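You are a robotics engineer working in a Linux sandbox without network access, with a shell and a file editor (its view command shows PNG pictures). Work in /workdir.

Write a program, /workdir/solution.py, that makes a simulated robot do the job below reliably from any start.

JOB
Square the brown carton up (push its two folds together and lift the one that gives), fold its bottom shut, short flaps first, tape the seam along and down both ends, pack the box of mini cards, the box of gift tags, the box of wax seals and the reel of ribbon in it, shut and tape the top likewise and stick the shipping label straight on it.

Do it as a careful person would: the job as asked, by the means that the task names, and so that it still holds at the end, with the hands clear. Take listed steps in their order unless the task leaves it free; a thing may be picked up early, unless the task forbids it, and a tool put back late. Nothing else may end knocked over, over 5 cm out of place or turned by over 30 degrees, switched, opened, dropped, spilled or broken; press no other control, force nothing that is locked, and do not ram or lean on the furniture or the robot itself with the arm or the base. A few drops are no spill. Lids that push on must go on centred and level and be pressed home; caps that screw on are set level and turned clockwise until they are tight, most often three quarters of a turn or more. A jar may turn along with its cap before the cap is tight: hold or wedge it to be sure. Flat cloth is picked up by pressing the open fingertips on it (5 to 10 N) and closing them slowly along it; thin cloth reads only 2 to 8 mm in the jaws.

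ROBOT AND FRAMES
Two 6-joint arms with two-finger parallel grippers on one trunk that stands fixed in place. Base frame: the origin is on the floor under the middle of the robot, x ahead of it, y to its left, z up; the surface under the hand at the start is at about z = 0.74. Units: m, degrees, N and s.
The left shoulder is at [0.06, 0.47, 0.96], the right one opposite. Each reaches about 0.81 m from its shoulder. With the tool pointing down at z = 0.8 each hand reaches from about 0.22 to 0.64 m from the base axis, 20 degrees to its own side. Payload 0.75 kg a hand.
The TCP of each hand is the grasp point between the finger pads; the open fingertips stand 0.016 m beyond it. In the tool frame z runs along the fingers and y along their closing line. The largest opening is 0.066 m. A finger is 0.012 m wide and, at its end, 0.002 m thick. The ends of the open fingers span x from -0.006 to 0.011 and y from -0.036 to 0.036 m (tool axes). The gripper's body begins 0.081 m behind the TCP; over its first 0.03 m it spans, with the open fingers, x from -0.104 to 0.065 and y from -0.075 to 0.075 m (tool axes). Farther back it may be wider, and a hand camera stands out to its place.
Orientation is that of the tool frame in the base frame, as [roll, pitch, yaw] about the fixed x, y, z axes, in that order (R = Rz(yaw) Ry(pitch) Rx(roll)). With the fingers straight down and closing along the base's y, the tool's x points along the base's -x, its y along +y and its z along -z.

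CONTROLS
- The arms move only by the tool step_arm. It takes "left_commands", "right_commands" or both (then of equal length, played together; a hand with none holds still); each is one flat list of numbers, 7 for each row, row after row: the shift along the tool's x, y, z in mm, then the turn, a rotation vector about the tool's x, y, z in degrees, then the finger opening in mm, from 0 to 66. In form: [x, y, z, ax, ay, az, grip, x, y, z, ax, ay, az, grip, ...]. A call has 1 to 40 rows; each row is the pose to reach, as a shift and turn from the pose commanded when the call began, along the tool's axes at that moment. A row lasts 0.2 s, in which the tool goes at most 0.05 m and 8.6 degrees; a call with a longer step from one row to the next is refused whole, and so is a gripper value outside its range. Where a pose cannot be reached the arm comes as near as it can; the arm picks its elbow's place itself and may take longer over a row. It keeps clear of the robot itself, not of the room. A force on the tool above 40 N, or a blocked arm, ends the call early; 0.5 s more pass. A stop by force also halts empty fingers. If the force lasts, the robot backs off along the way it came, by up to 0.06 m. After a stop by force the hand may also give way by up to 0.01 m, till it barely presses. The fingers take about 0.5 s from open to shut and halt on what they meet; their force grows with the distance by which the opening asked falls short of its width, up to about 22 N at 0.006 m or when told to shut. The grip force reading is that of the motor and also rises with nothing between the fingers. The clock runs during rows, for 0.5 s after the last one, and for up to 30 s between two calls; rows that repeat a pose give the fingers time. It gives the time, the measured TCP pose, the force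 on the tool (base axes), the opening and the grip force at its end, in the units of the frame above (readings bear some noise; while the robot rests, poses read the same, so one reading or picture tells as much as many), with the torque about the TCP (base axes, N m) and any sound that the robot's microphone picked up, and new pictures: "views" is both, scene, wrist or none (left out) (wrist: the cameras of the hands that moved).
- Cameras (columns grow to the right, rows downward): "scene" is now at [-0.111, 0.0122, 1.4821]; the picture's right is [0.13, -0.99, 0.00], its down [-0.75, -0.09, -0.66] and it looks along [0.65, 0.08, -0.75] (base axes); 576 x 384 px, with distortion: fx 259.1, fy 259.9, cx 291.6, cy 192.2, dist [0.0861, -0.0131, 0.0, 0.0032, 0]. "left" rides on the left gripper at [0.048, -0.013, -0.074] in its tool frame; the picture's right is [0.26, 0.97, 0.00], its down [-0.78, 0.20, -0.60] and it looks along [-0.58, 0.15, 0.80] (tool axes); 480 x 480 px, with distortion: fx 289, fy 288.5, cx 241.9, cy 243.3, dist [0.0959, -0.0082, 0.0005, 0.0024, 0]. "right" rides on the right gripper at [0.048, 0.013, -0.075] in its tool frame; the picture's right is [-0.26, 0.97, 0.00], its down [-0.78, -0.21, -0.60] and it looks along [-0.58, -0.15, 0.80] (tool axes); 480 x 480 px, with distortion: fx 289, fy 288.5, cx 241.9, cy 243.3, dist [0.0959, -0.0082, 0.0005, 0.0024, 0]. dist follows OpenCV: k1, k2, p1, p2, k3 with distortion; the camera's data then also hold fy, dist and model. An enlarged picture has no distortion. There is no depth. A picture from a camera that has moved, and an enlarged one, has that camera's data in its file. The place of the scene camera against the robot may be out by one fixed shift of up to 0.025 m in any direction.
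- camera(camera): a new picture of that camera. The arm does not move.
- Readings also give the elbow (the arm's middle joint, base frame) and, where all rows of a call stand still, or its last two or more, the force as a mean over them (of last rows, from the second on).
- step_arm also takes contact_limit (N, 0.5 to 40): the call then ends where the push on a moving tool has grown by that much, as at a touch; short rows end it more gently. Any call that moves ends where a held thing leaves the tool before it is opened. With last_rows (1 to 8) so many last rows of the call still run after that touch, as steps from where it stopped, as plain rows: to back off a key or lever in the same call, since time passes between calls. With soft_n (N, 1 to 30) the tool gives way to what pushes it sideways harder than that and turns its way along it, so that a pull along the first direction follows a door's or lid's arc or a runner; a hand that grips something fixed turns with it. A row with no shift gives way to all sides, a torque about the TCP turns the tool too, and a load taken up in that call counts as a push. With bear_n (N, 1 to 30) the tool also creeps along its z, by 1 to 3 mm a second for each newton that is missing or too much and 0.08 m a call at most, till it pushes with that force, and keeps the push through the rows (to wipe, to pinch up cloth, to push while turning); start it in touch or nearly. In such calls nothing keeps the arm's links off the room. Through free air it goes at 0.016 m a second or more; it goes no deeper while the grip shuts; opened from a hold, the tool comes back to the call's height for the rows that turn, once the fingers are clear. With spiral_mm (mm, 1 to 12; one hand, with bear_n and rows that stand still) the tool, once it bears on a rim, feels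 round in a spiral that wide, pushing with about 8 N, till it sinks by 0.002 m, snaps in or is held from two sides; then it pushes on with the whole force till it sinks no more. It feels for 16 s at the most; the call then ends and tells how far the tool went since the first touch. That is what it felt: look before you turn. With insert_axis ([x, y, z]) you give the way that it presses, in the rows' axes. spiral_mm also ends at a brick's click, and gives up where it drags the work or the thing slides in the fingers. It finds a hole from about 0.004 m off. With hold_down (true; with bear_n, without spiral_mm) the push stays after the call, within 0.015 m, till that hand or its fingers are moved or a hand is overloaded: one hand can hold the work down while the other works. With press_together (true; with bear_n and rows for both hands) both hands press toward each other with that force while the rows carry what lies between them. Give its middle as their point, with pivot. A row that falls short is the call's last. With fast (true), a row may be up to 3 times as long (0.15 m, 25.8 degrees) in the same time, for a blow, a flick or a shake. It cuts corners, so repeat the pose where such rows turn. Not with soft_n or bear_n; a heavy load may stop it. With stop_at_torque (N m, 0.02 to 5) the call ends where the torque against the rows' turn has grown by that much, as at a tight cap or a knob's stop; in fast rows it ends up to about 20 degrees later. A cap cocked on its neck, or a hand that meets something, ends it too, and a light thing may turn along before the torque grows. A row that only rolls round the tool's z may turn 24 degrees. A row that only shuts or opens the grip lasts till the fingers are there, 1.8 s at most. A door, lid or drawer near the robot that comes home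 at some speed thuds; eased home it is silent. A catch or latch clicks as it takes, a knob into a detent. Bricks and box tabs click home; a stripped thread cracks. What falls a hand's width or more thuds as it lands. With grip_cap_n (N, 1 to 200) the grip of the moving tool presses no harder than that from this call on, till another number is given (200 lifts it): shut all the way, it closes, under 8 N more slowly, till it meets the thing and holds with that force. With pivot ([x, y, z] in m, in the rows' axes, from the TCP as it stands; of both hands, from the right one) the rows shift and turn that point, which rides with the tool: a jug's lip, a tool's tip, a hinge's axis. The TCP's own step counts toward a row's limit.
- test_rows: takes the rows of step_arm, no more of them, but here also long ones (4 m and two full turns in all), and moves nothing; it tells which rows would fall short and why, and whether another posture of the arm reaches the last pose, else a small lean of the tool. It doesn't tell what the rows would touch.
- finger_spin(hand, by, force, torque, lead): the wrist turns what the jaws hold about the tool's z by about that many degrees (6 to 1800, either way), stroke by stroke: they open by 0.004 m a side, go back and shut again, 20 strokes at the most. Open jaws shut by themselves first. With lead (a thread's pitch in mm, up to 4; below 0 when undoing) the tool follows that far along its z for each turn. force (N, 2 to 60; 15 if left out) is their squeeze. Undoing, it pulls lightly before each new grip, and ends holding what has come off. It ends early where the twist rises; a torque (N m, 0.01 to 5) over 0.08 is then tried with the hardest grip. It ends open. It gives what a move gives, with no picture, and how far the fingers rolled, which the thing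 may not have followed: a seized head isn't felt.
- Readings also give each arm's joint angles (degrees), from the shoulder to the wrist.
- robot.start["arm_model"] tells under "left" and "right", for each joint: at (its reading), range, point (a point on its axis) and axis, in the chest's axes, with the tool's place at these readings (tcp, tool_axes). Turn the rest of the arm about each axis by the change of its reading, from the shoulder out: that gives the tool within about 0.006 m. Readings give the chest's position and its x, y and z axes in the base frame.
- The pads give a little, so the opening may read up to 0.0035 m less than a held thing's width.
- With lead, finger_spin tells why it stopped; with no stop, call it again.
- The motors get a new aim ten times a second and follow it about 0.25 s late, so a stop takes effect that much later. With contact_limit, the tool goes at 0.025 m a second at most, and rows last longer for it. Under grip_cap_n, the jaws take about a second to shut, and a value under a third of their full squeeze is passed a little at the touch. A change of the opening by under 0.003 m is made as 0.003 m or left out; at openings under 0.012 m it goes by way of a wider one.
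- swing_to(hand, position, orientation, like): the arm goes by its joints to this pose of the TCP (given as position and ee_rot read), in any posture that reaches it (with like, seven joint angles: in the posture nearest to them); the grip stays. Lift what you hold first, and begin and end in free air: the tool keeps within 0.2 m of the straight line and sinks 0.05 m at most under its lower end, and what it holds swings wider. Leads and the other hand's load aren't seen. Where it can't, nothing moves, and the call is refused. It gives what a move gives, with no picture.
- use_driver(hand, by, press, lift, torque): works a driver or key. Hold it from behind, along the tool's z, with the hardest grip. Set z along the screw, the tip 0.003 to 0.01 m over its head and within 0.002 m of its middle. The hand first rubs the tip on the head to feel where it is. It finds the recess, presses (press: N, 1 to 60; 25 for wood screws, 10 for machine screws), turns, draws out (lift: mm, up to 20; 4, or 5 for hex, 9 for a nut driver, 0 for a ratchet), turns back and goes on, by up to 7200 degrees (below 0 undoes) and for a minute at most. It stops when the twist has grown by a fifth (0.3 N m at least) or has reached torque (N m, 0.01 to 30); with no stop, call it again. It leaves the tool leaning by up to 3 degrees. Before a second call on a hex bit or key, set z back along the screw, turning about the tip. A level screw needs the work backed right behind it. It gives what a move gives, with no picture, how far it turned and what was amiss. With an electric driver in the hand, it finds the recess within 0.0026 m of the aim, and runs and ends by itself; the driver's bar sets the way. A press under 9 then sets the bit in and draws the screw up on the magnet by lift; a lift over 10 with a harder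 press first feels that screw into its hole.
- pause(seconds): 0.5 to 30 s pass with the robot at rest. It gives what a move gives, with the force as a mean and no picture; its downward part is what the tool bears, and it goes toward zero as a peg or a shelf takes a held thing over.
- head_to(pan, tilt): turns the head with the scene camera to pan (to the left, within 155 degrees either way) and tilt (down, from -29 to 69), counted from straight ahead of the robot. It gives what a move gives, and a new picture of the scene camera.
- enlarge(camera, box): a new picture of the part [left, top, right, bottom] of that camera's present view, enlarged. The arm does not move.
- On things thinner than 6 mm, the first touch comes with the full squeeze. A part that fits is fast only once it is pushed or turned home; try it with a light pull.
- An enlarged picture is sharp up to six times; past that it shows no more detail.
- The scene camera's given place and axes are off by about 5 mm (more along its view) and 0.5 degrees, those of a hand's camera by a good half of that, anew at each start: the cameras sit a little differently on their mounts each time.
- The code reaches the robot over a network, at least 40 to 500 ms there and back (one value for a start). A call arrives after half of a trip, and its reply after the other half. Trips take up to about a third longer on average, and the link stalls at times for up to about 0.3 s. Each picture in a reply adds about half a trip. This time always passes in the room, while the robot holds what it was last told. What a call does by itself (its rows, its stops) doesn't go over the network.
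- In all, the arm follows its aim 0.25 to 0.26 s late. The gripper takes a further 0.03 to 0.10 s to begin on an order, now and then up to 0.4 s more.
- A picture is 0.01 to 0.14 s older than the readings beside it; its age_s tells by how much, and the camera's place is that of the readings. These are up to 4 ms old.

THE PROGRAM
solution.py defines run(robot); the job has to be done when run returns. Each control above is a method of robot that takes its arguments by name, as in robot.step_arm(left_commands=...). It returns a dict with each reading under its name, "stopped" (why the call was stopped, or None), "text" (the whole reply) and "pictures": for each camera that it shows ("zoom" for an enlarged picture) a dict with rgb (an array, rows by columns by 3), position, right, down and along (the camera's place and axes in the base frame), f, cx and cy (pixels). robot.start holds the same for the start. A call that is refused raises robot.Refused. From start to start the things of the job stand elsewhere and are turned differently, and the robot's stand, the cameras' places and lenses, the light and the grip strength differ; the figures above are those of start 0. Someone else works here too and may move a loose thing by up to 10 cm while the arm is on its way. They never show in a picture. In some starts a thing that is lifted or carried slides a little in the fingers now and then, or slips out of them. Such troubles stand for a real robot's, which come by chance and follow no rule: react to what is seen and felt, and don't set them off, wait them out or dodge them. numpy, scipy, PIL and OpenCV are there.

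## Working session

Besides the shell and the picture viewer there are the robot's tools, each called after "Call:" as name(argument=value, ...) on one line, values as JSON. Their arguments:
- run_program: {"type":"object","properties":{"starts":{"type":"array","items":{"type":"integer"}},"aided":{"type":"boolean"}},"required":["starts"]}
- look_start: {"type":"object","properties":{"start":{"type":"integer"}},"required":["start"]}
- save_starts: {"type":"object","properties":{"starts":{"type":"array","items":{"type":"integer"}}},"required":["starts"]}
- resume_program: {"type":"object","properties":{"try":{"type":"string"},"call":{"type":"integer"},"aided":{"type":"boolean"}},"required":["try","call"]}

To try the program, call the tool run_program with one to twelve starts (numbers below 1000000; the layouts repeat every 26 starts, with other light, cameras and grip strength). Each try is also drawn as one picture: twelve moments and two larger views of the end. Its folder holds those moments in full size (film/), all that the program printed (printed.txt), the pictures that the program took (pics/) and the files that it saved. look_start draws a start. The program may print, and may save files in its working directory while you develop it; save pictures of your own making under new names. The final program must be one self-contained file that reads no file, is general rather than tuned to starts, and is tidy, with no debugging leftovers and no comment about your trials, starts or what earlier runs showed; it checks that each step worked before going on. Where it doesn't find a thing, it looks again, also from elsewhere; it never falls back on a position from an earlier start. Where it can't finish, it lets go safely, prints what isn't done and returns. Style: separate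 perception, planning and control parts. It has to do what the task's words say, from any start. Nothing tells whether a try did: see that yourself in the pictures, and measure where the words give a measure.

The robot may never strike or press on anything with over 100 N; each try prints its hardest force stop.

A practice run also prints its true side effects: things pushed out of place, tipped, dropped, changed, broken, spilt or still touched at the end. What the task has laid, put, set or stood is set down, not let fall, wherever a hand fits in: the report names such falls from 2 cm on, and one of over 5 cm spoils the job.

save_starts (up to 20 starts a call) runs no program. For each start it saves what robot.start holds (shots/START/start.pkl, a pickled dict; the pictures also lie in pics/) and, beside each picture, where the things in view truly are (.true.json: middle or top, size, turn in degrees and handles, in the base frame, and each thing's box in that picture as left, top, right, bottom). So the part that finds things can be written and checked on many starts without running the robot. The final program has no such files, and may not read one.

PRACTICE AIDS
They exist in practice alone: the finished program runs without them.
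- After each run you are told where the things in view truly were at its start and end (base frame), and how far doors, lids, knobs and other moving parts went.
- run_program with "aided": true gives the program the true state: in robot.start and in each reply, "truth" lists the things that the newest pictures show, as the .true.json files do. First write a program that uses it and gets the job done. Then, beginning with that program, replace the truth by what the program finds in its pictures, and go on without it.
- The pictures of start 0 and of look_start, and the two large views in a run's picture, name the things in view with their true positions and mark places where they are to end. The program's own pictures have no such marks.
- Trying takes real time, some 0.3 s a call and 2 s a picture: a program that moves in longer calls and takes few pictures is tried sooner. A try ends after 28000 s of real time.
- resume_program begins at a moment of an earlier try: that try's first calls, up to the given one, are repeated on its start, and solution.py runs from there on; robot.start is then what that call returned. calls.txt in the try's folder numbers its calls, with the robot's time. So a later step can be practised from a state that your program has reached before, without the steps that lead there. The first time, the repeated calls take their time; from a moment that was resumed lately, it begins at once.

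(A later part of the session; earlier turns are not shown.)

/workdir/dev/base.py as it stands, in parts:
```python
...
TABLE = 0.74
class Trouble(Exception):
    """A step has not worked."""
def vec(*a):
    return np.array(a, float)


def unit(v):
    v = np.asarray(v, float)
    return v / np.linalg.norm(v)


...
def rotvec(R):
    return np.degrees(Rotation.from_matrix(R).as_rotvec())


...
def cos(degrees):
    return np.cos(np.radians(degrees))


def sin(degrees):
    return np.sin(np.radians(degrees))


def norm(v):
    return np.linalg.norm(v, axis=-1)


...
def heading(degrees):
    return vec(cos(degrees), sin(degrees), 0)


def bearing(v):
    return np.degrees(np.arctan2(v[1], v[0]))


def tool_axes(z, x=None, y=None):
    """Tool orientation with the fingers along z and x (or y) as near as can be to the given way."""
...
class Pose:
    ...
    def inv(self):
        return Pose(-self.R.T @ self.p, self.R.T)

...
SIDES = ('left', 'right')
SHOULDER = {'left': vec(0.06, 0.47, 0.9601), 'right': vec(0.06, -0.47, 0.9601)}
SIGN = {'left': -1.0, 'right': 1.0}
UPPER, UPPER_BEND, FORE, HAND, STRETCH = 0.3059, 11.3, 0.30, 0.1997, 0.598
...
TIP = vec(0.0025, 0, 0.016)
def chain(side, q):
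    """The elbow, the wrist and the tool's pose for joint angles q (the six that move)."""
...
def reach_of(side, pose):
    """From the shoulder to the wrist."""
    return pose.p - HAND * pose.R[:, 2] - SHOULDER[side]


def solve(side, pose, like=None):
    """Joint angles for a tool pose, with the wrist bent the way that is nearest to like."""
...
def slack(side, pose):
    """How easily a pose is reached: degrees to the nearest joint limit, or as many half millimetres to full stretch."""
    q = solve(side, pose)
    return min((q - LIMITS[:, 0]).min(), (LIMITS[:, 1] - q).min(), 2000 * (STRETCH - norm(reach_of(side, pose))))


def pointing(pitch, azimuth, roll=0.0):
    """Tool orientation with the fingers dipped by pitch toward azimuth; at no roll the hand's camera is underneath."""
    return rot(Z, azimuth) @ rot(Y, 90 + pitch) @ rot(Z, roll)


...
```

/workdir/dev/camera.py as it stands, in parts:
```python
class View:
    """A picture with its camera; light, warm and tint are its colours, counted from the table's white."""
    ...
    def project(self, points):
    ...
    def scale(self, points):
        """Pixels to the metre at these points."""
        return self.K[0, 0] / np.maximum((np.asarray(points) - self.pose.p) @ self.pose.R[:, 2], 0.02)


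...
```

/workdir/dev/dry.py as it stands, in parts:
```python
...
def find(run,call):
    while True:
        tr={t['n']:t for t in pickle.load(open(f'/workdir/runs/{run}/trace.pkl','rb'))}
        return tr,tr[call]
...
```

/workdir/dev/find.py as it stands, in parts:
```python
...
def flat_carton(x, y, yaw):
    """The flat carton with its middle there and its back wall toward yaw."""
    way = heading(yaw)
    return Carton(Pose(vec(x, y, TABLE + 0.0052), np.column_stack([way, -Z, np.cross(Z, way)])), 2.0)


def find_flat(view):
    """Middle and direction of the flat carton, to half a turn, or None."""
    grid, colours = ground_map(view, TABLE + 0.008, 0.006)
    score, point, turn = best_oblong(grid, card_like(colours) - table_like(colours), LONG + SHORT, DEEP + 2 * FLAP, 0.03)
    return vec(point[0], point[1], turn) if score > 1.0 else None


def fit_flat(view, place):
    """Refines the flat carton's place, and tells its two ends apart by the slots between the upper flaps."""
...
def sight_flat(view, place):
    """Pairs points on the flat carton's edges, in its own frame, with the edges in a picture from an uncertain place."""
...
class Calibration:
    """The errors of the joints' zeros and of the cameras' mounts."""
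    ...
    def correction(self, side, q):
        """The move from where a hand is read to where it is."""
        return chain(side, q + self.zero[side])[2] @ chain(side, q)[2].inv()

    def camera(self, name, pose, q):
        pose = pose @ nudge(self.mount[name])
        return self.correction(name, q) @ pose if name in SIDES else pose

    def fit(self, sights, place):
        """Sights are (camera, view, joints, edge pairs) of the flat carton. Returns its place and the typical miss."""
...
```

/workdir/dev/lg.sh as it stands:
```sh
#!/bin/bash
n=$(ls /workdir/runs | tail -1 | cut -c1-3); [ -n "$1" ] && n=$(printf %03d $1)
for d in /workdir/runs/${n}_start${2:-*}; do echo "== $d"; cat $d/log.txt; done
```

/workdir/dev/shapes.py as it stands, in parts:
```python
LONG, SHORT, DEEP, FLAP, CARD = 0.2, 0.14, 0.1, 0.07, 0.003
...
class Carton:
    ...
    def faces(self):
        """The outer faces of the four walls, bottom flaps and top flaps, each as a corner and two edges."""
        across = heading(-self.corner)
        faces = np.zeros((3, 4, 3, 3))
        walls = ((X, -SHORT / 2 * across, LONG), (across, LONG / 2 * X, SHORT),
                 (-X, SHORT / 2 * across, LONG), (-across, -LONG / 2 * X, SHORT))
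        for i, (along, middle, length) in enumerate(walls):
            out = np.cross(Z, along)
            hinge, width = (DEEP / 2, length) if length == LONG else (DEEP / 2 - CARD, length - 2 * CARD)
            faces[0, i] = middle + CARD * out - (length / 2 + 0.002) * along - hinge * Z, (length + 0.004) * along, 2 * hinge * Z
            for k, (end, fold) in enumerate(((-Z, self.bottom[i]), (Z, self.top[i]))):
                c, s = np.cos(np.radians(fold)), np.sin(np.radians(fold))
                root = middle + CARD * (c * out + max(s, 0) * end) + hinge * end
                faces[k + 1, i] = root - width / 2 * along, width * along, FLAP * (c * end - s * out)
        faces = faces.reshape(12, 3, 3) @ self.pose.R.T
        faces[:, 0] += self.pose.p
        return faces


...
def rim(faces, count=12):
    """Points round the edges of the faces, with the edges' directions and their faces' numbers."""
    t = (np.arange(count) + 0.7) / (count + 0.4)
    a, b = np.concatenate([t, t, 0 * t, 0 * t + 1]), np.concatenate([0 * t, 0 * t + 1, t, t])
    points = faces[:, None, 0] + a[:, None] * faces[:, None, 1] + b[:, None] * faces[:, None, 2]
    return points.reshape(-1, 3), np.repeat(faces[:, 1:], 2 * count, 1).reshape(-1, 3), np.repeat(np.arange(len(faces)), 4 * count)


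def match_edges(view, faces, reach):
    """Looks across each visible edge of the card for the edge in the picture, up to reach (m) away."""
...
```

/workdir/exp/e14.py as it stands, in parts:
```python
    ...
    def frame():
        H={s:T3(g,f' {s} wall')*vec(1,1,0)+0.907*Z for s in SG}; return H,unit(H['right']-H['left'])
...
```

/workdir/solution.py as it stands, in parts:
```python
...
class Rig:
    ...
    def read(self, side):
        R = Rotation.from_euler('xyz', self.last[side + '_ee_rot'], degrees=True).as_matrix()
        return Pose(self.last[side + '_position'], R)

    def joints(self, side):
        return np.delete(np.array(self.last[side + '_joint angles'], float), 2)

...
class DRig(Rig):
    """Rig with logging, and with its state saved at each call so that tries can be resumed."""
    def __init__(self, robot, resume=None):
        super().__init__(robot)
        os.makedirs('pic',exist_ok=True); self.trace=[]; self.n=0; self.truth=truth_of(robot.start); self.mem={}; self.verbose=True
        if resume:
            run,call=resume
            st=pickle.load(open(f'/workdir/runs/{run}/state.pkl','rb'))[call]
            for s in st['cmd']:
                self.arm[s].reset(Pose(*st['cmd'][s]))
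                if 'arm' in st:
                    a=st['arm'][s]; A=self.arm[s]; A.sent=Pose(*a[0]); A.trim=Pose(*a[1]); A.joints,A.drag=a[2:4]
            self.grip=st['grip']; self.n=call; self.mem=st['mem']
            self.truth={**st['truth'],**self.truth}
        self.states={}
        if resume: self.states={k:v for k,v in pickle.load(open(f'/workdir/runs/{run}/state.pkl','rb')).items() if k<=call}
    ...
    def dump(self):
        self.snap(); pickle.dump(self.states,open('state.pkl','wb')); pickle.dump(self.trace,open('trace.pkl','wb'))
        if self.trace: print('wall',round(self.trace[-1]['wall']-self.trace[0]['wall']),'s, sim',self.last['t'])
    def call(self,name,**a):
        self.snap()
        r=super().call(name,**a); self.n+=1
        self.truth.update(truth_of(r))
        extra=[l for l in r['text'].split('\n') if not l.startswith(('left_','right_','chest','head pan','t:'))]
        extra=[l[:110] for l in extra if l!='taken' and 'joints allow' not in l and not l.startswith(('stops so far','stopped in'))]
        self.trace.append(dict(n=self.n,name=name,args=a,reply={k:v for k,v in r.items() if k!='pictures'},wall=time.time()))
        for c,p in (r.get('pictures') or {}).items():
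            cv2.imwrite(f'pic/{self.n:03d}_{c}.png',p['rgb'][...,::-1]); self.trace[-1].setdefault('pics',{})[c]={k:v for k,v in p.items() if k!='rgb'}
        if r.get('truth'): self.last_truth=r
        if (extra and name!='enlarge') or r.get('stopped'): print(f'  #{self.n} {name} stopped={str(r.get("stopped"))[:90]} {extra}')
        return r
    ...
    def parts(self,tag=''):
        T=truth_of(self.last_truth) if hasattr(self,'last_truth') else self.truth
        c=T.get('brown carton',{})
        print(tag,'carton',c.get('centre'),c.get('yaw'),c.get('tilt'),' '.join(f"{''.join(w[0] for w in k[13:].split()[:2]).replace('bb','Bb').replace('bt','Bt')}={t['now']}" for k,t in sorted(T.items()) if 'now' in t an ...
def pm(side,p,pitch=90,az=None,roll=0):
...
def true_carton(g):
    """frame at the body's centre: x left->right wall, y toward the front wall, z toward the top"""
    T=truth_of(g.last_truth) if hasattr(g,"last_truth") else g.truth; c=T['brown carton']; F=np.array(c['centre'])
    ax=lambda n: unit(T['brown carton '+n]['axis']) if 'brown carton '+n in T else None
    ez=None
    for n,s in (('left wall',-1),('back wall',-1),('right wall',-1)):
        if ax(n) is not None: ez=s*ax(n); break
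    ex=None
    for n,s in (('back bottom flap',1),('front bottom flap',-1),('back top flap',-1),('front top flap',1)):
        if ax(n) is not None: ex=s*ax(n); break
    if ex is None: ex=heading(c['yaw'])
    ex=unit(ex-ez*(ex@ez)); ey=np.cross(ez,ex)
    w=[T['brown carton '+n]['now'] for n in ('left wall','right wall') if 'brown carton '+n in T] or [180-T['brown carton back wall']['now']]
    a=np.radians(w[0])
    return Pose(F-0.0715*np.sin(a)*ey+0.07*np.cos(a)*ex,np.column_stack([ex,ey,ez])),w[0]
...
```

```bash
cd /workdir && python3 - <<'E'
s=open('dev/shapes.py').read()
s=s.replace("hinge, width = (DEEP / 2, length) if length == LONG else (DEEP / 2 - CARD, length - 2 * CARD)","hinge, width, flap = (DEEP / 2, 0.198, 0.0705) if length == LONG else (DEEP / 2 - CARD, 0.134, 0.072)").replace("width * along, FLAP * (c * end","width * along, flap * (c * end")
open('dev/shapes.py','w').write(s)
E
cat > dev/motion.py <<'E'
class Arm:
    """Turns the pose that is wanted of one arm into the pose to command, allowing for its sag and friction."""

    def __init__(self, side, pose, sent, joints):
        self.side, self.goal, self.sent, self.joints = side, pose, sent, joints
        self.trim, self.drag = Pose(np.zeros(3)), np.zeros(2)

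    def aim(self, goal, zero):
        q = solve(self.side, Pose(goal.p + self.trim.p, self.trim.R @ goal.R), self.joints)
        self.drag = np.clip(self.drag + (q - self.joints)[1:3] / 0.2, -1, 1)
        self.joints = q
        elbow, wrist, tool = chain(self.side, q)
        moment = 8.1 * elbow + 11.9 * wrist + 0.81 * tool.R[:, 2] - 20 * SHOULDER[self.side]
        load = moment @ heading(SIGN[self.side] * q[0])
        lead = vec(0.55 + 0.07 * abs(load), 0.45) * self.drag - vec(0.085 * load, 0.05)
        return chain(self.side, q - zero + vec(0, *lead, 0, 0, 0))[2]


class Rig:
    """The robot, commanded and read in true poses of the base frame."""

    def __init__(self, robot):
        self.robot, self.last, self.calibration = robot, robot.start, Calibration()
        self.arm, self.heard = {}, ''
        self.grip = {s: 1000 * self.width(s) for s in SIDES}
        for s in SIDES:
            self.restart(s)

    def restart(self, side):
        self.arm[side] = Arm(side, self.pose(side), self.reading(side), self.joints(side) + self.calibration.zero[side])

    def reading(self, side):
        return Pose(self.last[side + '_position'], Rotation.from_euler('xyz', self.last[side + '_ee_rot'], degrees=True).as_matrix())

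    def pose(self, side):
        return self.calibration.correction(side, self.joints(side)) @ self.reading(side)

    def tip(self, side):
        return self.pose(side) @ TIP

    def goal(self, side):
        return self.arm[side].goal

    def joints(self, side):
        return np.delete(np.array(self.last[side + '_joint angles'], float), 2)

    def width(self, side):
        return self.last[side + '_grip_width']

    def call(self, name, **args):
        try:
            reply = getattr(self.robot, name)(**args)
        except self.robot.Refused as refusal:
            raise Trouble('the robot refused a move (%s)' % refusal)
        if 'left_position' in reply:
            self.last = reply
        self.heard += ' '.join(line for line in reply['text'].split('\n') if 'heard' in line)
        return reply

    def swing(self, side, pose):
        """A move by the joints, through free air."""
        arm = Arm(side, pose, None, solve(side, pose))
        arm.drag = np.sign(arm.joints - self.arm[side].joints)[1:3]
        arm.sent = arm.aim(pose, self.calibration.zero[side])
        reply = self.call('swing_to', hand=side, position=arm.sent.p.tolist(), like=np.insert(arm.joints, 2, 0.0).tolist(),
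                          orientation=Rotation.from_matrix(arm.sent.R).as_euler('xyz', degrees=True).tolist())
        self.arm[side] = arm
        self.check(reply, [side])

    def check(self, reply, sides):
        if reply['stopped'] or 'out of reach' in reply['text']:
            for s in sides:
                self.restart(s)
            raise Trouble('an arm was stopped (%s)' % (reply['stopped'] or 'out of reach'))

    def play(self, tracks, **options):
        """Sends rows: tracks maps a side to a list of (pose, opening), one for each row."""
        rows, sent = [], {s: self.arm[s].sent for s in tracks}
        for step in zip(*tracks.values()):
            aims = {s: self.arm[s].aim(pose, self.calibration.zero[s]) for s, (pose, _) in zip(tracks, step)}
            parts = 1 + int(max(max(norm(aims[s].p - sent[s].p) / 0.047, norm(rotvec(aims[s].R @ sent[s].R.T)) / 8.2) for s in aims))
            rows += [{s: (sent[s].toward(aims[s], k / parts), *row) for s, row in zip(tracks, step)} for k in range(1, parts + 1)]
            sent = aims
        for i in range(0, len(rows), 40):
            args = {}
            for s in tracks:
                back, numbers = self.arm[s].sent.inv(), []
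                for pose, _, grip in (row[s] for row in rows[i:i + 40]):
                    numbers += [*(1000 * (back @ pose).p), *rotvec((back @ pose).R), np.clip(grip, 0, 66)]
                args[s + '_commands'] = [round(float(v), 3) for v in numbers]
            reply = self.call('step_arm', **args, **options)
            for s, row in rows[i:i + 40][-1].items():
                self.arm[s].sent, self.arm[s].goal, self.grip[s] = row
            self.check(reply, tracks)

    def go(self, ways, speed=0.18, spin=38.0, grip=None, rest=0, **options):
        """Moves hands through way points, which are reached together: ways maps a side to a pose or a list of poses."""
        ways = {s: w if isinstance(w, list) else [w] for s, w in ways.items()}
        legs = max(len(w) for w in ways.values())
        ways = {s: [self.goal(s)] + w + [w[-1]] * (legs - len(w)) for s, w in ways.items()}
        stops = []
        for i in range(legs):
            rows = np.ceil(max(max(norm(w[i + 1].p - w[i].p) / speed, norm(rotvec(w[i].R.T @ w[i + 1].R)) / spin, 1e-3) / 0.2
                               for w in ways.values()))
            stops += [(i, k / rows) for k in np.arange(1, rows + 1)]
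        stops += stops[-1:] * rest
        self.play({s: [(w[i].toward(w[i + 1], t), self.grip[s] if grip is None else grip) for i, t in stops]
                   for s, w in ways.items()}, **options)

    def settle(self, *sides):
        """In free air: takes what the hands still lack of their goals into the trim, and makes it up."""
        for s in sides:
            arm, now = self.arm[s], self.pose(s)
            arm.trim = Pose(arm.trim.p + arm.goal.p - now.p, arm.goal.R @ now.R.T @ arm.trim.R)
        self.go({s: self.goal(s) for s in sides})

    def jaws(self, side, opening, **options):
        self.go({side: self.goal(side)}, grip=opening, rest=1, **options)


E
cat > dev/eyes.py <<'E'
class Eyes:
    """Takes pictures and puts the calibration on them."""

    def __init__(self, rig):
        self.rig, self.white, self.frame = rig, None, None

    def placed(self, name, view):
        view.pose = self.rig.calibration.camera(name, view.pose, self.rig.joints(name) if name in SIDES else None)
        return view

    def scene(self):
        view = View(self.rig.call('head_to', pan=0, tilt=48)['pictures']['scene'])
        self.white, self.frame = view.white, view
        return self.placed('scene', view)

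    def close_up(self, point, radius):
        """An enlarged view from the scene camera of what lies within radius of a point."""
        (u, v), half = self.frame.project(point), max(radius * self.frame.scale(point), 32)
        height, width = self.frame.light.shape
        box = [int(max(u - 1.5 * half, 0)), int(max(v - half, 0)), int(min(u + 1.5 * half, width)), int(min(v + half, height))]
        return self.placed('scene', View(self.rig.call('enlarge', camera='scene', box=box)['pictures']['zoom'], self.white))

    def hand(self, side):
        return self.placed(side, View(self.rig.call('camera', camera=side)['pictures'][side]))


E
cat > dev/plan.py <<'E'
HAND_CAMERA = {s: Pose(vec(0.048, 0.013 * SIGN[s], -0.074), tool_axes(vec(-0.58, -0.15 * SIGN[s], 0.8), x=vec(-0.26 * SIGN[s], 0.97, 0)))
               for s in SIDES}


def parked(side):
    return Pose(vec(0.25, -0.42 * SIGN[side], 1.1), pointing(90, 15 * SIGN[side]))


def toward(side, point):
    """The azimuth from an arm's shoulder to a point."""
    return bearing(point - SHOULDER[side])


def camera_on(side, point, R, distance):
    """The hand's pose, turned as R, from which its camera looks at a point."""
    return Pose(point - R @ (HAND_CAMERA[side] @ (distance * Z)), R)


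def calibration_poses(side, middle, count=8):
    """Poses that look at the flat carton with the wrist's joints as different as can be."""
    options = []
    for pitch, turn, roll in itertools.product((30, 50, 70, 90, 108), range(-60, 61, 20), range(-150, 151, 30)):
        pose = camera_on(side, middle, pointing(pitch, toward(side, middle) + turn, roll), 0.33)
        q = solve(side, pose)
        if (pose.R @ HAND_CAMERA[side].R)[2, 2] < -0.7 and pose.p[2] > 0.92 and pose.p[0] > 0.25 and abs(q[3]) < 100 \
                and q[4] > 15 and slack(side, pose) > 20:
            options.append((q[3:] * (1, 2, 0.6), pose))
    chosen = options[:1]
    while len(chosen) < min(count, len(options)):
        chosen.append(max(options, key=lambda o: min(norm(o[0] - c[0]) for c in chosen)))
    return [pose for _, pose in sorted(chosen, key=lambda c: c[0][2])]


E
cat > dev/job.py <<'E'
class Job:
    def __init__(self, rig):
        self.rig, self.eyes = rig, Eyes(rig)

    def park(self, *sides):
        for s in sides or SIDES:
            if norm(self.rig.goal(s).p - parked(s).p) > 0.01:
                self.rig.swing(s, parked(s))

    def locate_flat(self):
        self.park()
        place = find_flat(self.eyes.scene())
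        if place is None:
            raise Trouble('the flat carton is not to be seen')
        view = self.eyes.close_up(vec(*place[:2], TABLE), 0.2)
        return fit_flat(view, place)[0], view

    def calibrate(self):
        """Learns the errors of joints and cameras from pictures of the flat carton."""
        rig = self.rig
        for _ in range(3):
            rig.calibration = Calibration()
            place, view = self.locate_flat()
            sights = [('scene', view, None, sight_flat(view, place))]
            for side in SIDES:
                for pose in calibration_poses(side, vec(*place[:2], TABLE)):
                    rig.swing(side, pose)
                    rig.call('pause', seconds=0.5)
                    view = self.eyes.hand(side)
                    sights.append((side, view, rig.joints(side), sight_flat(view, place)))
                self.park(side)
            if norm((self.locate_flat()[0] - place) * (1, 1, 0.003)) < 0.003:
                _, miss = rig.calibration.fit([s for s in sights if s[3] is not None], place)
                print('calibration', miss, [s[3] is not None for s in sights], rig.calibration.zero, rig.calibration.mount)
                if miss < 0.002:
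                    for side in SIDES:
                        rig.swing(side, parked(side))
                    return
        raise Trouble('the cameras and arms could not be calibrated')
E
sed -i '1i import itertools\n' dev/base.py
cat > dev/dbg.py <<'E'
import os, json, pickle, builtins, warnings, time, traceback, copyreg, io
warnings.filterwarnings('ignore')
np.set_printoptions(precision=4,suppress=True,linewidth=200)
def print(*a,**k):
    with open('log.txt','a') as f: builtins.print(*a,file=f)
def truth_of(reply):
    return {t['name']: t for t in (reply.get('truth') or [])}
def f3(v): return np.round(np.asarray(v,float),4).tolist()
def mm(v): return np.round(1000*np.asarray(v,float),1).tolist()
def pack(o):
    if isinstance(o,dict): return {k:pack(v) for k,v in o.items()}
    if type(o) in (list,tuple): return type(o)(pack(v) for v in o)
    if isinstance(o,View): return {'__c':'View','K':o.K,'dist':o.dist,'pose':pack(o.pose),'shape':o.light.shape}
    if hasattr(o,'__dict__'): return {'__c':type(o).__name__,**pack(o.__dict__)}
    return o.copy() if isinstance(o,np.ndarray) else o
def unpack(o):
    if isinstance(o,dict):
        d={k:unpack(v) for k,v in o.items() if k!='__c'}
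        if '__c' not in o: return d
        c=globals()[o['__c']]; n=c.__new__(c); n.__dict__.update(d)
        if c is View: n.light=np.zeros(d['shape'],np.float32)
        return n
    return type(o)(unpack(v) for v in o) if type(o) in (list,tuple) else o
class DRig(Rig):
    """Rig with logging, and with its state saved at each call so that tries can be resumed."""
    def __init__(self, robot):
        super().__init__(robot)
        os.makedirs('pic',exist_ok=True); self.trace=[]; self.n=0; self.truth=truth_of(robot.start); self.states={}; self.fresh=self.truth
    def resume(self,run,call):
        S=pickle.load(open(f'/workdir/runs/{run}/state.pkl','rb')); self.states={k:v for k,v in S.items() if k<=call}
        st=unpack(S[call]); self.n=call; self.truth={**st['truth'],**self.truth}
        self.__dict__.update(st['rig']); self.job.__dict__.update(st['job']); self.job.eyes.__dict__.update(st['eyes'])
    def snap(self):
        J=self.job
        self.states[self.n]=pack(dict(rig={k:getattr(self,k) for k in ('arm','grip','calibration','heard')}|{'last':{k:v for k,v in self.last.items() if k not in('pictures','truth','arm_model')}},truth=self.truth,
            job={k:v for k,v in J.__dict__.items() if k not in('rig','eyes')},eyes={k:v for k,v in J.eyes.__dict__.items() if k!='rig'}))
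    def dump(self):
        self.snap(); pickle.dump(self.states,open('state.pkl','wb')); pickle.dump(self.trace,open('trace.pkl','wb'))
        if self.trace: print('wall',round(self.trace[-1]['wall']-self.trace[0]['wall']),'s, sim',self.last['t'],'calls',self.n)
    def call(self,name,**a):
        self.snap()
        r=super().call(name,**a); self.n+=1
        self.truth.update(truth_of(r))
        extra=[l for l in r['text'].split('\n') if not l.startswith(('left_','right_','chest','head pan','t:'))]
        extra=[l[:110] for l in extra if l!='taken' and 'joints allow' not in l and not l.startswith(('stops so far','stopped in'))]
        self.trace.append(dict(n=self.n,name=name,args=a,reply={k:v for k,v in r.items() if k!='pictures'},wall=time.time()))
        for c,p in (r.get('pictures') or {}).items():
            cv2.imwrite(f'pic/{self.n:03d}_{c}.png',p['rgb'][...,::-1]); self.trace[-1].setdefault('pics',{})[c]={k:v for k,v in p.items() if k!='rgb'}
        if r.get('truth'): self.fresh=truth_of(r)
        if (extra and name!='enlarge') or r.get('stopped'): print(f'  #{self.n} {name} stopped={str(r.get("stopped"))[:90]} {extra}')
        return r
    def play(self,tracks,**o):
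        for s,t in tracks.items():
            over=max(norm(reach_of(s,P)) for P,_ in t)-STRETCH
            if over>0.002: print(f'  !! #{self.n+1} {s} beyond reach by {over:.3f}')
        return super().play(tracks,**o)
    def show(self,tag='',sides=('left','right')):
        for s in sides:
            m=self.pose(s); c=self.goal(s)
            print(f'#{self.n} {tag} {s[0]} tip={f3(m@TIP)} err={mm(m@TIP-c@TIP)} rerr={np.round(rotvec(m.R@c.R.T),1).tolist()} w={self.width(s)} gf={self.last[s+"_gripper_force"]} q={self.joints(s).round().astype(int).tolist()}')
    def parts(self,tag=''):
        T=self.fresh; c=T.get('brown carton',{})
        print(f'#{self.n}',tag,'carton',c.get('centre'),c.get('yaw'),c.get('tilt'),' '.join(f"{''.join(w[0] for w in k[13:].split()[:2]).replace('bb','Bb').replace('bt','Bt')}={t['now']}" for k,t in sorted(T.items()) if 'now' in t and (t['now']>2 or t['now']<-2)))
    def look(self,P,radius,tag=None):
        v=self.job.eyes.close_up(np.asarray(P,float),radius)
        if tag is not None: self.parts(tag)
        return v
def experiment(fn,resume=None):
    def run(robot):
        g=DRig(robot); g.job=Job(g)
        if resume: g.resume(*resume)
        try: fn(g,g.job)
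        except Exception: print(traceback.format_exc()[-900:])
        finally: g.dump()
    return run
def true_carton(g):
    """frame at the body's centre: x left->right wall, y toward the front wall, z toward the top"""
    T=g.fresh; c=T['brown carton']; F=np.array(c['centre'])
    ax=lambda n: unit(T['brown carton '+n]['axis']) if 'brown carton '+n in T else None
    ez=None
    for n,s in (('left wall',-1),('back wall',-1),('right wall',-1)):
        if ax(n) is not None: ez=s*ax(n); break
    ex=None
    for n,s in (('back bottom flap',1),('front bottom flap',-1),('back top flap',-1),('front top flap',1)):
        if ax(n) is not None: ex=s*ax(n); break
    if ex is None: ex=heading(c['yaw'])
    ex=unit(ex-ez*(ex@ez)); ey=np.cross(ez,ex)
    w=[T['brown carton '+n]['now'] for n in ('left wall','right wall') if 'brown carton '+n in T] or [180-T['brown carton back wall']['now']]
    a=np.radians(w[0])
    return Pose(F-0.0715*np.sin(a)*ey+0.07*np.cos(a)*ex,np.column_stack([ex,ey,ez])),w[0]
E
cat > dev/mk.sh <<'E'
#!/bin/bash
# usage: mk.sh experiment.py
cd /workdir; cat dev/base.py dev/camera.py dev/shapes.py dev/find.py dev/plan.py dev/motion.py dev/eyes.py dev/job.py dev/dbg.py "$@" > solution.py; python3 -m py_compile solution.py; python3 -m pyflakes solution.py 2>/dev/null | grep undefined
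exit 0
E
cat > dev/tools.py <<'E'
import sys,json,pickle,glob
exec(''.join(open('/workdir/dev/'+f+'.py').read() for f in ('base','camera','shapes','find','plan','motion','eyes','job','dbg')))
print=builtins.print
def load_png(path):
    d=json.load(open(path[:-4]+'.json')); d['rgb']=cv2.imread(path)[...,::-1]; return View(d)
def rundir(n,s='*'): return sorted(glob.glob(f'/workdir/runs/{n:03d}_start{s}'))[0]
def trace(n,s='*'): return {t['n']:t for t in pickle.load(open(rundir(n,s)+'/trace.pkl','rb'))}
def state(n,call,s='*'): return unpack(pickle.load(open(rundir(n,s)+'/state.pkl','rb'))[call])
def load(n,call,s='*'):
    """calibrated view of that call"""
    t=trace(n,s)[call]; cam=list(t['pics'])[0]; d=dict(t['pics'][cam]); d['rgb']=cv2.imread(f'{rundir(n,s)}/pic/{call:03d}_{cam}.png')[...,::-1]; st=state(n,call,s)
    v=View(d,st['eyes']['white'] if cam=='zoom' else None); name=cam if cam in SIDES else 'scene'
    v.pose=st['rig']['calibration'].camera(name,v.pose,np.delete(np.array(st['rig']['last'][name+'_joint angles'],float),2) if name in SIDES else None); v.truth=truth_of(t['reply']); return v
def rectify(v,O,ex,ey,xr,yr,res=0.0004,grid=0.01):
    xs=np.arange(xr[0],xr[1],res); ys=np.arange(yr[1],yr[0],-res)
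    P=O+xs[None,:,None]*ex+ys[:,None,None]*ey
    uv=v.project(P).astype(np.float32)
    im=cv2.remap(np.ascontiguousarray(v.rgb),uv[...,0],uv[...,1],cv2.INTER_CUBIC)
    if grid:
        for gx in np.arange(np.ceil(xr[0]/grid),xr[1]/grid):
            for gy in np.arange(np.ceil(yr[0]/grid),yr[1]/grid):
                u,w=int(round((gx*grid-xr[0])/res)),int(round((yr[1]-gy*grid)/res))
                big=gx%5==0 and gy%5==0
                cv2.circle(im,(u,w),2 if big else 0,(255,0,0) if big else (0,255,0),-1)
                if big: cv2.putText(im,f'{int(gx)},{int(gy)}',(u+2,w-2),0,0.35,(255,0,0))
    return im
def out(im,name='m'): cv2.imwrite(f'/workdir/out/{name}.png',np.ascontiguousarray(im[...,::-1]))
def draw(v,faces,im=None,col=(0,255,0),reach=0.004,k=1):
    im=np.ascontiguousarray(v.rgb).copy() if im is None else im
    if k!=1 and im.shape==v.rgb.shape: im=cv2.resize(im,None,fx=k,fy=k,interpolation=cv2.INTER_CUBIC)
    use,n,px,w,sc=match_edges(v,faces,reach); P=v.project(rim(faces)[0][use])
    for a,b,ww in zip(P,px,w):
        cv2.circle(im,tuple(np.round((a+.5)*k*4-2).astype(int)),5,col if ww>0.2 else (255,0,0),-1,cv2.LINE_AA,2)
    return im
def dots(v,pts,im=None,col=(0,255,0)):
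    im=np.ascontiguousarray(v.rgb).copy() if im is None else im
    for a in v.project(np.reshape(pts,(-1,3))): cv2.circle(im,tuple(np.round(a*4).clip(-1e5,1e5).astype(int)),5,col,-1,cv2.LINE_AA,2)
    return im
def sheet(ims,cols,name='m',size=None):
    size=size or ims[0].shape[1::-1]; ims=[cv2.resize(i,size,interpolation=cv2.INTER_AREA) for i in ims]; ims+=[0*ims[0]]*(-len(ims)%cols)
    out(np.vstack([np.hstack(ims[i:i+cols]) for i in range(0,len(ims),cols)]),name)
def layout(s):
    T={}
    for f in glob.glob(f'/workdir/shots/{s}/pics/*.true.json'): T.update({x['name']:x for x in json.load(open(f))['things']})
    return T
E
cat > exp/a1.py <<'E'
def main(g,J):
    J.calibrate()
    place,v=J.locate_flat(); c=g.truth['brown carton']; print('flat',place,np.array(c['centre'])+0.07*heading(c['yaw']),c['yaw'])
    for p,r in (((0.45,0.22,0.75),0.2),((0.5,-0.38,0.77),0.2)): g.look(p,r)
    L=g.truth['shipping label']; print(L); g.look(L['centre'],0.08)
run=experiment(main)
E
dev/mk.sh exp/a1.py; python3 - <<'E'
exec(open('/workdir/dev/tools.py').read())
for m in ((0.35,-0.24),(0.52,-0.24),(0.52,0.04),(0.35,0.04)):
    for s in SIDES: print(m,s,[solve(s,P)[3:].round().astype(int).tolist() for P in calibration_poses(s,vec(*m,TABLE))])
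tr=trace(44,5)
print([View({**t['pics']['left'],'rgb':cv2.imread(f"/workdir/runs/044_start5/pic/{n:03d}_left.png")[...,::-1]}).white.round(2).tolist() for n,t in tr.items() if 'left' in t.get('pics',{})])
E
```

```text
(0.35, -0.24) left [[-57, 35, -140], [-74, 45, -50], [-90, 17, -50], [74, 45, 19], [61, 54, 68], [30, 62, 69], [64, 25, 75]]
(0.35, -0.24) right [[-13, 21, -132], [-58, 83, -113], [-47, 42, -70], [0, 63, -40], [70, 66, 22], [9, 94, 91], [-19, 52, 147], [40, 27, 152]]
(0.52, -0.24) left [[-54, 21, -87], [56, 21, 56]]
(0.52, -0.24) right [[0, 89, -126], [-23, 22, -118], [-65, 72, -18], [65, 72, -13], [8, 102, 25], [90, 45, 85], [23, 21, 89], [-11, 69, 155]]
(0.52, 0.04) left [[5, 68, -136], [-83, 39, -131], [-66, 71, -31], [-15, 103, -25], [98, 24, 37], [63, 75, 44], [-6, 67, 106], [-16, 33, 143]]
(0.52, 0.04) right [[-75, 38, -143], [-17, 37, -125], [0, 91, -47], [-65, 71, -39], [86, 23, 50], [61, 78, 55], [36, 48, 58], [-11, 41, 138]]
(0.35, 0.04) left [[-18, 86, -148], [-23, 22, -118], [-92, 37, -91], [-21, 55, -47], [-5, 99, -17], [64, 75, 30], [27, 31, 110], [-17, 80, 149]]
(0.35, 0.04) right [[6, 60, -138], [-21, 26, -120], [-61, 81, -110], [-88, 48, -23], [66, 71, -5], [16, 101, 31], [87, 41, 94], [4, 65, 109]]
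[[5.329999923706055, 0.05000000074505806, -0.0], [5.099999904632568, 0.07000000029802322, 0.0], [5.340000152587891, 0.05999999865889549, -0.0], [5.239999771118164, 0.07000000029802322, 0.0], [5.420000076293945, 0.05000000074505806, -0.0], [5.369999885559082, 0.05000000074505806, -0.0], [5.28000020980835, 0.05999999865889549, -0.0], [5.309999942779541, 0.05000000074505806, -0.0], [5.150000095367432, 0.07999999821186066, 0.0], [5.309999942779541, 0.05000000074505806, -0.0], [5.289999961853027, 0.05000000074505806, -0.0], [5.320000171661377, 0.05000000074505806, -0.0], [5.360000133514404, 0.05999999865889549, -0.0], [5.320000171661377, 0.05999999865889549, -0.0], [5.150000095367432, 0.05999999865889549, 0.0], [5.059999942779541, 0.10000000149011612, 0.009999999776482582], [5.070000171661377, 0.10000000149011612, 0.0], [5.349999904632568, 0.05999999865889549, -0.0], [5.400000095367432, 0.03999999910593033, -0.0], [5.269999980926514, 0.05000000074505806, 0.0], [5.510000228881836, 0.029999999329447746, 0.0], [5.409999847412109, 0.03999999910593033, -0.0]]
```

```bash
cd /workdir && python3 - <<'E'
s=open('dev/plan.py').read()
s=s.replace("""    for pitch, turn, roll in itertools.product((30, 50, 70, 90, 108), range(-60, 61, 20), range(-150, 151, 30)):
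        pose = camera_on(side, middle, pointing(pitch, toward(side, middle) + turn, roll), 0.33)""","""    distance = np.clip(norm(middle - SHOULDER[side]) - 0.38, 0.33, 0.44)
    for pitch, turn, roll in itertools.product((30, 50, 70, 90, 108), range(-60, 61, 20), range(-150, 151, 30)):
        pose = camera_on(side, middle, pointing(pitch, toward(side, middle) + turn, roll), distance)""").replace("[2, 2] < -0.7 and","[2, 2] < -0.64 and")
open('dev/plan.py','w').write(s)
E
dev/mk.sh exp/a1.py
```

```text
(no output)
```

Call:
run_program(starts=[0,6,23,7], aided=true)

```text
start 0: the program ran to its end; ended at 101 s after 63 calls; force stops 0; side effects: none; picture: runs/045_start0/film.png
truly, at the start (base frame, m): brown carton middle [0.319, -0.035, 0.741], turned -62.0 degrees; box of mini cards middle [0.415, 0.158, 0.757], turned 94.0 degrees; brown carton inside top [0.279, -0.056, 0.813], turned -62.0 degrees; box of gift tags middle [0.316, 0.251, 0.754], turned 62.0 degrees; box of wax seals middle [0.575, 0.158, 0.755], turned -81.0 degrees; reel of ribbon middle [0.528, -0.03, 0.754], turned -16.0 degrees; shipping label middle [0.63, -0.294, 0.815], turned -82.0 degrees; brown carton back wall middle [0.383, -0.159, 0.75], turned to 178.0 degrees (shut 90.0, open 0.0); brown carton back bottom flap middle [0.308, -0.199, 0.75], turned to 0.0 degrees (shut 90.0, open 0.0); brown carton left wall middle [0.305, -0.008, 0.747], turned to 2.0 degrees (shut 90.0, open 0.0); brown carton front bottom flap middle [0.243, -0.075, 0.741], turned to 0.0 degrees (shut 90.0, open 0.0); brown carton back top flap middle [0.459, -0.12, 0.75], turned to 0.0 degrees (shut 90.0, open 0.0); brown carton left bottom flap middle [0.232, -0.047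, 0.747], turned to 0.0 degrees (shut 90.0, open 0.0); brown carton front top flap middle [0.394, 0.004, 0.741], turned to 0.0 degrees (shut 90.0, open 0.0); brown carton left top flap middle [0.377, 0.03, 0.747], turned to 0.0 degrees (shut 90.0, open 0.0)
truly, at the end (base frame, m): box of mini cards middle [0.415, 0.158, 0.757], turned 94.0 degrees; brown carton inside top [0.279, -0.056, 0.813], turned -62.0 degrees; box of gift tags middle [0.316, 0.251, 0.754], turned 62.0 degrees; box of wax seals middle [0.575, 0.158, 0.755], turned -81.0 degrees; reel of ribbon middle [0.528, -0.03, 0.754], turned -16.0 degrees; shipping label middle [0.63, -0.294, 0.815], turned -82.0 degrees; blue tape gun middle [0.465, -0.467, 0.769], turned 10.0 degrees; brown carton back bottom flap middle [0.308, -0.199, 0.75], turned to 0.0 degrees (shut 90.0, open 0.0); pack of tissue paper middle [0.485, 0.4, 0.748], turned 2.0 degrees
truly, parts that move: brown carton back wall turns from 90 (shut) to 0 (open) degrees: 178 at the start, 178 to 178 on the way, 178 at the end; brown carton back bottom flap turns from 90 (shut) to 0 (open) degrees: 0 at the start, 0 to 0 on the way, 0 at the end; brown carton left wall turns from 90 (shut) to 0 (open) degrees: 2 at the start, 2 to 2 on the way, 2 at the end; brown carton front bottom flap turns from 90 (shut) to 0 (open) degrees: 0 at the start, 0 to 0 on the way, 0 at the end; brown carton back top flap turns from 90 (shut) to 0 (open) degrees: 0 at the start, 0 to 0 on the way, 0 at the end; brown carton left bottom flap turns from 90 (shut) to 0 (open) degrees: 0 at the start, 0 to 0 on the way, 0 at the end; brown carton front top flap turns from 90 (shut) to 0 (open) degrees: 0 at the start, 0 to 0 on the way, 0 at the end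; brown carton left top flap turns from 90 (shut) to 0 (open) degrees: 0 at the start, 0 to 0 on the way, 0 at the end

start 6: the program ran to its end; ended at 83 s after 63 calls; force stops 0; side effects: none; picture: runs/045_start6/film.png
truly, at the start (base frame, m): brown carton middle [0.377, -0.032, 0.741], turned 100.0 degrees; box of mini cards middle [0.584, 0.299, 0.757], turned -97.0 degrees; brown carton inside top [0.421, -0.024, 0.813], turned 100.0 degrees; box of gift tags middle [0.339, 0.308, 0.754], turned 127.0 degrees; box of wax seals middle [0.468, 0.273, 0.755], turned -109.0 degrees; reel of ribbon middle [0.545, 0.146, 0.754], turned 1.0 degrees; shipping label middle [0.499, -0.265, 0.815], turned -79.0 degrees; brown carton left top flap middle [0.301, -0.076, 0.747], turned to 0.0 degrees (shut 90.0, open 0.0); brown carton left wall middle [0.382, -0.062, 0.747], turned to 2.0 degrees (shut 90.0, open 0.0); brown carton front top flap middle [0.293, -0.047, 0.741], turned to 0.0 degrees (shut 90.0, open 0.0); brown carton left bottom flap middle [0.463, -0.047, 0.747], turned to 0.0 degrees (shut 90.0, open 0.0); brown carton front bottom flap middle [0.461, -0.017, 0.741], turned to 0.0 degrees (shut 90.0, open 0.0); brown carton back top flap middle [0.268, 0.091, 0.75], turned to 0.0 degrees (shut 90.0, open 0.0); brown carton back wall middle [0.352, 0.106, 0.75], turned to 178.0 degrees (shut 90.0, open 0.0); label feeder middle [0.531, -0.258, 0.777], turned -79.0 degrees; brown carton back bottom flap middle [0.436, 0.121, 0.75], turned to 0.0 degrees (shut 90.0, open 0.0)
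truly, at the end (base frame, m): brown carton middle [0.377, -0.032, 0.741], turned 100.0 degrees; box of mini cards middle [0.584, 0.299, 0.757], turned -97.0 degrees; brown carton inside top [0.421, -0.024, 0.813], turned 100.0 degrees; box of gift tags middle [0.339, 0.308, 0.754], turned 127.0 degrees; box of wax seals middle [0.468, 0.273, 0.755], turned -109.0 degrees; reel of ribbon middle [0.545, 0.146, 0.754], turned 1.0 degrees; shipping label middle [0.499, -0.265, 0.815], turned -79.0 degrees; blue tape gun middle [0.459, -0.416, 0.769], turned 5.0 degrees; pack of tissue paper middle [0.485, 0.45, 0.748], turned 2.0 degrees; pack of backing boards middle [0.45, -0.595, 0.749], turned -2.0 degrees
truly, parts that move: brown carton left top flap turns from 90 (shut) to 0 (open) degrees: 0 at the start, 0 to 0 on the way, 0 at the end; brown carton left wall turns from 90 (shut) to 0 (open) degrees: 2 at the start, 2 to 2 on the way, 2 at the end; brown carton front top flap turns from 90 (shut) to 0 (open) degrees: 0 at the start, 0 to 0 on the way, 0 at the end; brown carton left bottom flap turns from 90 (shut) to 0 (open) degrees: 0 at the start, 0 to 0 on the way, 0 at the end; brown carton front bottom flap turns from 90 (shut) to 0 (open) degrees: 0 at the start, 0 to 0 on the way, 0 at the end; brown carton back top flap turns from 90 (shut) to 0 (open) degrees: 0 at the start, 0 to 0 on the way, 0 at the end; brown carton back wall turns from 90 (shut) to 0 (open) degrees: 178 at the start, 178 to 178 on the way, 178 at the end; brown carton back bottom flap turns from 90 (shut) to 0 (open) degrees: 0 at the start, 0 to 0 on the way, 0 at the end

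start 23: the program ran to its end; ended at 93 s after 63 calls; force stops 0; side effects: none; picture: runs/045_start23/film.png
truly, at the start (base frame, m): box of mini cards middle [0.322, 0.281, 0.757], turned -104.0 degrees; brown carton inside top [0.456, 0.044, 0.813], turned 174.0 degrees; box of gift tags middle [0.541, 0.291, 0.754], turned -87.0 degrees; box of wax seals middle [0.464, 0.229, 0.755], turned 78.0 degrees; reel of ribbon middle [0.369, 0.381, 0.754], turned 98.0 degrees; shipping label middle [0.598, -0.22, 0.815], turned -90.0 degrees; brown carton back top flap middle [0.305, -0.072, 0.75], turned to 0.0 degrees (shut 90.0, open 0.0); brown carton back wall middle [0.313, 0.013, 0.75], turned to 178.0 degrees (shut 90.0, open 0.0); brown carton front top flap middle [0.444, -0.086, 0.741], turned to 0.0 degrees (shut 90.0, open 0.0); brown carton left top flap middle [0.474, -0.085, 0.747], turned to 0.0 degrees (shut 90.0, open 0.0); brown carton left wall middle [0.482, -0.004, 0.747], turned to 2.0 degrees (shut 90.0, open 0.0); brown carton back bottom flap middle [0.321, 0.098, 0.75], turned to 0.0 degrees (shut 90.0, open 0.0); brown carton front bottom flap middle [0.46, 0.084, 0.741], turned to 0.0 degrees (shut 90.0, open 0.0); pack of tissue paper middle [0.485, 0.5, 0.748], turned 2.0 degrees; brown carton left bottom flap middle [0.49, 0.078, 0.747], turned to 0.0 degrees (shut 90.0, open 0.0); label feeder middle [0.631, -0.22, 0.777], turned -90.0 degrees
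truly, at the end (base frame, m): box of mini cards middle [0.322, 0.281, 0.757], turned -104.0 degrees; brown carton inside top [0.456, 0.044, 0.813], turned 174.0 degrees; box of gift tags middle [0.541, 0.291, 0.754], turned -87.0 degrees; box of wax seals middle [0.464, 0.229, 0.755], turned 78.0 degrees; reel of ribbon middle [0.369, 0.381, 0.754], turned 98.0 degrees; shipping label middle [0.598, -0.22, 0.815], turned -90.0 degrees; blue tape gun middle [0.424, -0.366, 0.769], turned 10.0 degrees; pack of backing boards middle [0.45, -0.545, 0.749], turned -2.0 degrees; pack of tissue paper middle [0.485, 0.5, 0.748], turned 2.0 degrees
truly, parts that move: brown carton back top flap turns from 90 (shut) to 0 (open) degrees: 0 at the start, 0 to 0 on the way, 0 at the end; brown carton back wall turns from 90 (shut) to 0 (open) degrees: 178 at the start, 178 to 178 on the way, 178 at the end; brown carton front top flap turns from 90 (shut) to 0 (open) degrees: 0 at the start, 0 to 0 on the way, 0 at the end; brown carton left top flap turns from 90 (shut) to 0 (open) degrees: 0 at the start, 0 to 0 on the way, 0 at the end; brown carton left wall turns from 90 (shut) to 0 (open) degrees: 2 at the start, 2 to 2 on the way, 2 at the end; brown carton back bottom flap turns from 90 (shut) to 0 (open) degrees: 0 at the start, 0 to 0 on the way, 0 at the end; brown carton front bottom flap turns from 90 (shut) to 0 (open) degrees: 0 at the start, 0 to 0 on the way, 0 at the end; brown carton left bottom flap turns from 90 (shut) to 0 (open) degrees: 0 at the start, 0 to 0 on the way, 0 at the end

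start 7: the program ran to its end; ended at 81 s after 63 calls; force stops 0; side effects: none; picture: runs/045_start7/film.png
truly, at the start (base frame, m): brown carton middle [0.356, 0.004, 0.741], turned -72.0 degrees; box of mini cards middle [0.376, 0.352, 0.757], turned -80.0 degrees; brown carton inside top [0.314, -0.01, 0.813], turned -72.0 degrees; box of gift tags middle [0.461, 0.293, 0.754], turned -86.0 degrees; box of wax seals middle [0.586, 0.317, 0.755], turned 143.0 degrees; reel of ribbon middle [0.383, 0.209, 0.754], turned 164.0 degrees; shipping label middle [0.673, -0.206, 0.815], turned -83.0 degrees; brown carton left wall middle [0.346, 0.033, 0.747], turned to 2.0 degrees (shut 90.0, open 0.0); brown carton back wall middle [0.4, -0.128, 0.75], turned to 178.0 degrees (shut 90.0, open 0.0); brown carton front bottom flap middle [0.275, -0.023, 0.741], turned to 0.0 degrees (shut 90.0, open 0.0); brown carton left bottom flap middle [0.269, 0.007, 0.747], turned to 0.0 degrees (shut 90.0, open 0.0); brown carton back bottom flap middle [0.319, -0.155, 0.75], turned to 0.0 degrees (shut 90.0, open 0.0); brown carton left top flap middle [0.424, 0.059, 0.747], turned to 0.0 degrees (shut 90.0, open 0.0); brown carton front top flap middle [0.437, 0.031, 0.741], turned to 0.0 degrees (shut 90.0, open 0.0); brown carton back top flap middle [0.481, -0.101, 0.75], turned to 0.0 degrees (shut 90.0, open 0.0); blue tape gun middle [0.414, -0.318, 0.769], turned 2.0 degrees
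truly, at the end (base frame, m): brown carton middle [0.356, 0.004, 0.741], turned -72.0 degrees; box of mini cards middle [0.376, 0.352, 0.757], turned -80.0 degrees; brown carton inside top [0.314, -0.01, 0.813], turned -72.0 degrees; box of gift tags middle [0.461, 0.293, 0.754], turned -86.0 degrees; box of wax seals middle [0.586, 0.317, 0.755], turned 143.0 degrees; reel of ribbon middle [0.383, 0.209, 0.754], turned 164.0 degrees; shipping label middle [0.673, -0.206, 0.815], turned -83.0 degrees; blue tape gun middle [0.414, -0.318, 0.769], turned 2.0 degrees; pack of backing boards middle [0.45, -0.545, 0.749], turned -2.0 degrees; pack of tissue paper middle [0.485, 0.5, 0.748], turned 2.0 degrees; brown carton back bottom flap middle [0.319, -0.155, 0.75], turned to 0.0 degrees (shut 90.0, open 0.0)
truly, parts that move: brown carton left wall turns from 90 (shut) to 0 (open) degrees: 2 at the start, 2 to 2 on the way, 2 at the end; brown carton back wall turns from 90 (shut) to 0 (open) degrees: 178 at the start, 178 to 178 on the way, 178 at the end; brown carton front bottom flap turns from 90 (shut) to 0 (open) degrees: 0 at the start, 0 to 0 on the way, 0 at the end; brown carton left bottom flap turns from 90 (shut) to 0 (open) degrees: 0 at the start, 0 to 0 on the way, 0 at the end; brown carton back bottom flap turns from 90 (shut) to 0 (open) degrees: 0 at the start, 0 to 0 on the way, 0 at the end; brown carton left top flap turns from 90 (shut) to 0 (open) degrees: 0 at the start, 0 to 0 on the way, 0 at the end; brown carton front top flap turns from 90 (shut) to 0 (open) degrees: 0 at the start, 0 to 0 on the way, 0 at the end; brown carton back top flap turns from 90 (shut) to 0 (open) degrees: 0 at the start, 0 to 0 on the way, 0 at the end
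```

```bash
cd /workdir && dev/lg.sh | cut -c1-900; python3 - <<'E'
import cv2,glob,numpy as np
ims=[]
for d in sorted(glob.glob('/workdir/runs/045_*')):
    p=sorted(glob.glob(d+'/pic/*.png')); ims.append(np.hstack([cv2.resize(cv2.imread(f),(384,256),interpolation=cv2.INTER_AREA) for f in p[-5:-4]+p[-3:]]))
cv2.imwrite('/workdir/out/m.png',np.vstack(ims))
E
```

```text
== /workdir/runs/045_start0
calibration 0.0005533574379043976 [True, True, True, True, True, True, True, True, True, True, True, True, True, True, True, True, True] {'left': array([ 0.6541,  0.1652, -0.2968, -1.2377, -1.2278, -0.7993]), 'right': array([ 1.3407,  0.4201, -0.2125, -4.4404, -0.4289,  4.7715])} {'left': array([ 0.0007,  0.0008,  0.004 , -0.1206,  0.4248,  0.1327]), 'right': array([-0.0003, -0.0001, -0.0008, -0.1389,  0.1495,  0.1531]), 'scene': array([-0.0121, -0.0077,  0.0001, -0.5844,  0.2977,  0.1756])}
flat [  0.3528  -0.1003 -62.6693] [ 0.3519 -0.0968  0.741 ] -62.0
{'name': 'shipping label', 'centre': [0.63, -0.294, 0.815], 'size': [0.06, 0.1, 0.0], 'yaw': -82.0, 'tilt': 0, 'foot_top_z': [0.814, 0.816]}
wall 145 s, sim 98.4 calls 63
== /workdir/runs/045_start23
calibration 0.0005553805656878578 [True, True, False, True, True, True, True, True, True, True, True, True, True, True, True, True, True] {'left': array([ 0.4004, -0.001 , -0.2609,  0.1121, -0.6779,  4.82  ]), 'right': array([ 0.5302,  0.0442,  0.0445, -2.9718,  0.5193,  1.4115])} {'left': array([ 0.0026, -0.0008, -0.0005, -0.0949,  0.0943,  0.0181]), 'right': array([-0.0026,  0.0006, -0.0033,  0.3284,  0.1288,  0.1351]), 'scene': array([-0.0033,  0.0066,  0.0071, -0.0069,  0.0954,  0.2237])}
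flat [  0.3839   0.002  174.0234] [0.3824 0.0063 0.741 ] 174.0
{'name': 'shipping label', 'centre': [0.598, -0.22, 0.815], 'size': [0.06, 0.1, 0.0], 'yaw': -90.0, 'tilt': 0, 'foot_top_z': [0.814, 0.816]}
wall 140 s, sim 90.6 calls 63
== /workdir/runs/045_start6
calibration 0.0005683785782433715 [True, True, True, True, True, True, True, True, True, True, True, True, True, True, True, True, True] {'left': array([ 0.7654, -0.4248,  0.5377, -0.7472, -1.2646, -0.5581]), 'right': array([-0.9044, -0.4042,  0.2428,  1.3148,  1.6165,  0.9541])} {'left': array([-0.0014,  0.0006,  0.0015, -0.0687,  0.2675,  0.2296]), 'right': array([-0.002 ,  0.0013, -0.0003,  0.2093,  0.1771,  0.2002]), 'scene': array([-0.0026, -0.0007,  0.0062,  0.2864,  0.2773,  0.0679])}
flat [ 0.3629  0.0339 99.4115] [0.3648 0.0369 0.741 ] 100.0
{'name': 'shipping label', 'centre': [0.499, -0.265, 0.815], 'size': [0.06, 0.1, 0.0], 'yaw': -79.0, 'tilt': 0, 'foot_top_z': [0.814, 0.816]}
wall 128 s, sim 82.0 calls 63
== /workdir/runs/045_start7
calibration 0.0006178384567413007 [True, True, True, True, True, True, True, True, True, True, True, True, True, True, True, True, True] {'left': array([ 2.4649,  0.3563, -0.2917, -5.184 , -2.7538,  2.5465]), 'right': array([-0.0524,  0.0426, -0.4286,  0.7982, -0.1707, -2.4328])} {'left': array([-0.0007, -0.0001,  0.0004,  0.1141,  0.1714,  0.0882]), 'right': array([ 0.0008,  0.0001,  0.0013, -0.2305,  0.2026,  0.0776]), 'scene': array([-0.0046, -0.0028, -0.0074,  0.0086,  0.1343,  0.5683])}
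flat [  0.3807  -0.061  -71.7474] [ 0.3776 -0.0626  0.741 ] -72.0
{'name': 'shipping label', 'centre': [0.673, -0.206, 0.815], 'size': [0.06, 0.1, 0.0], 'yaw': -83.0, 'tilt': 0, 'foot_top_z': [0.814, 0.816]}
wall 131 s, sim 79.6 calls 63
```

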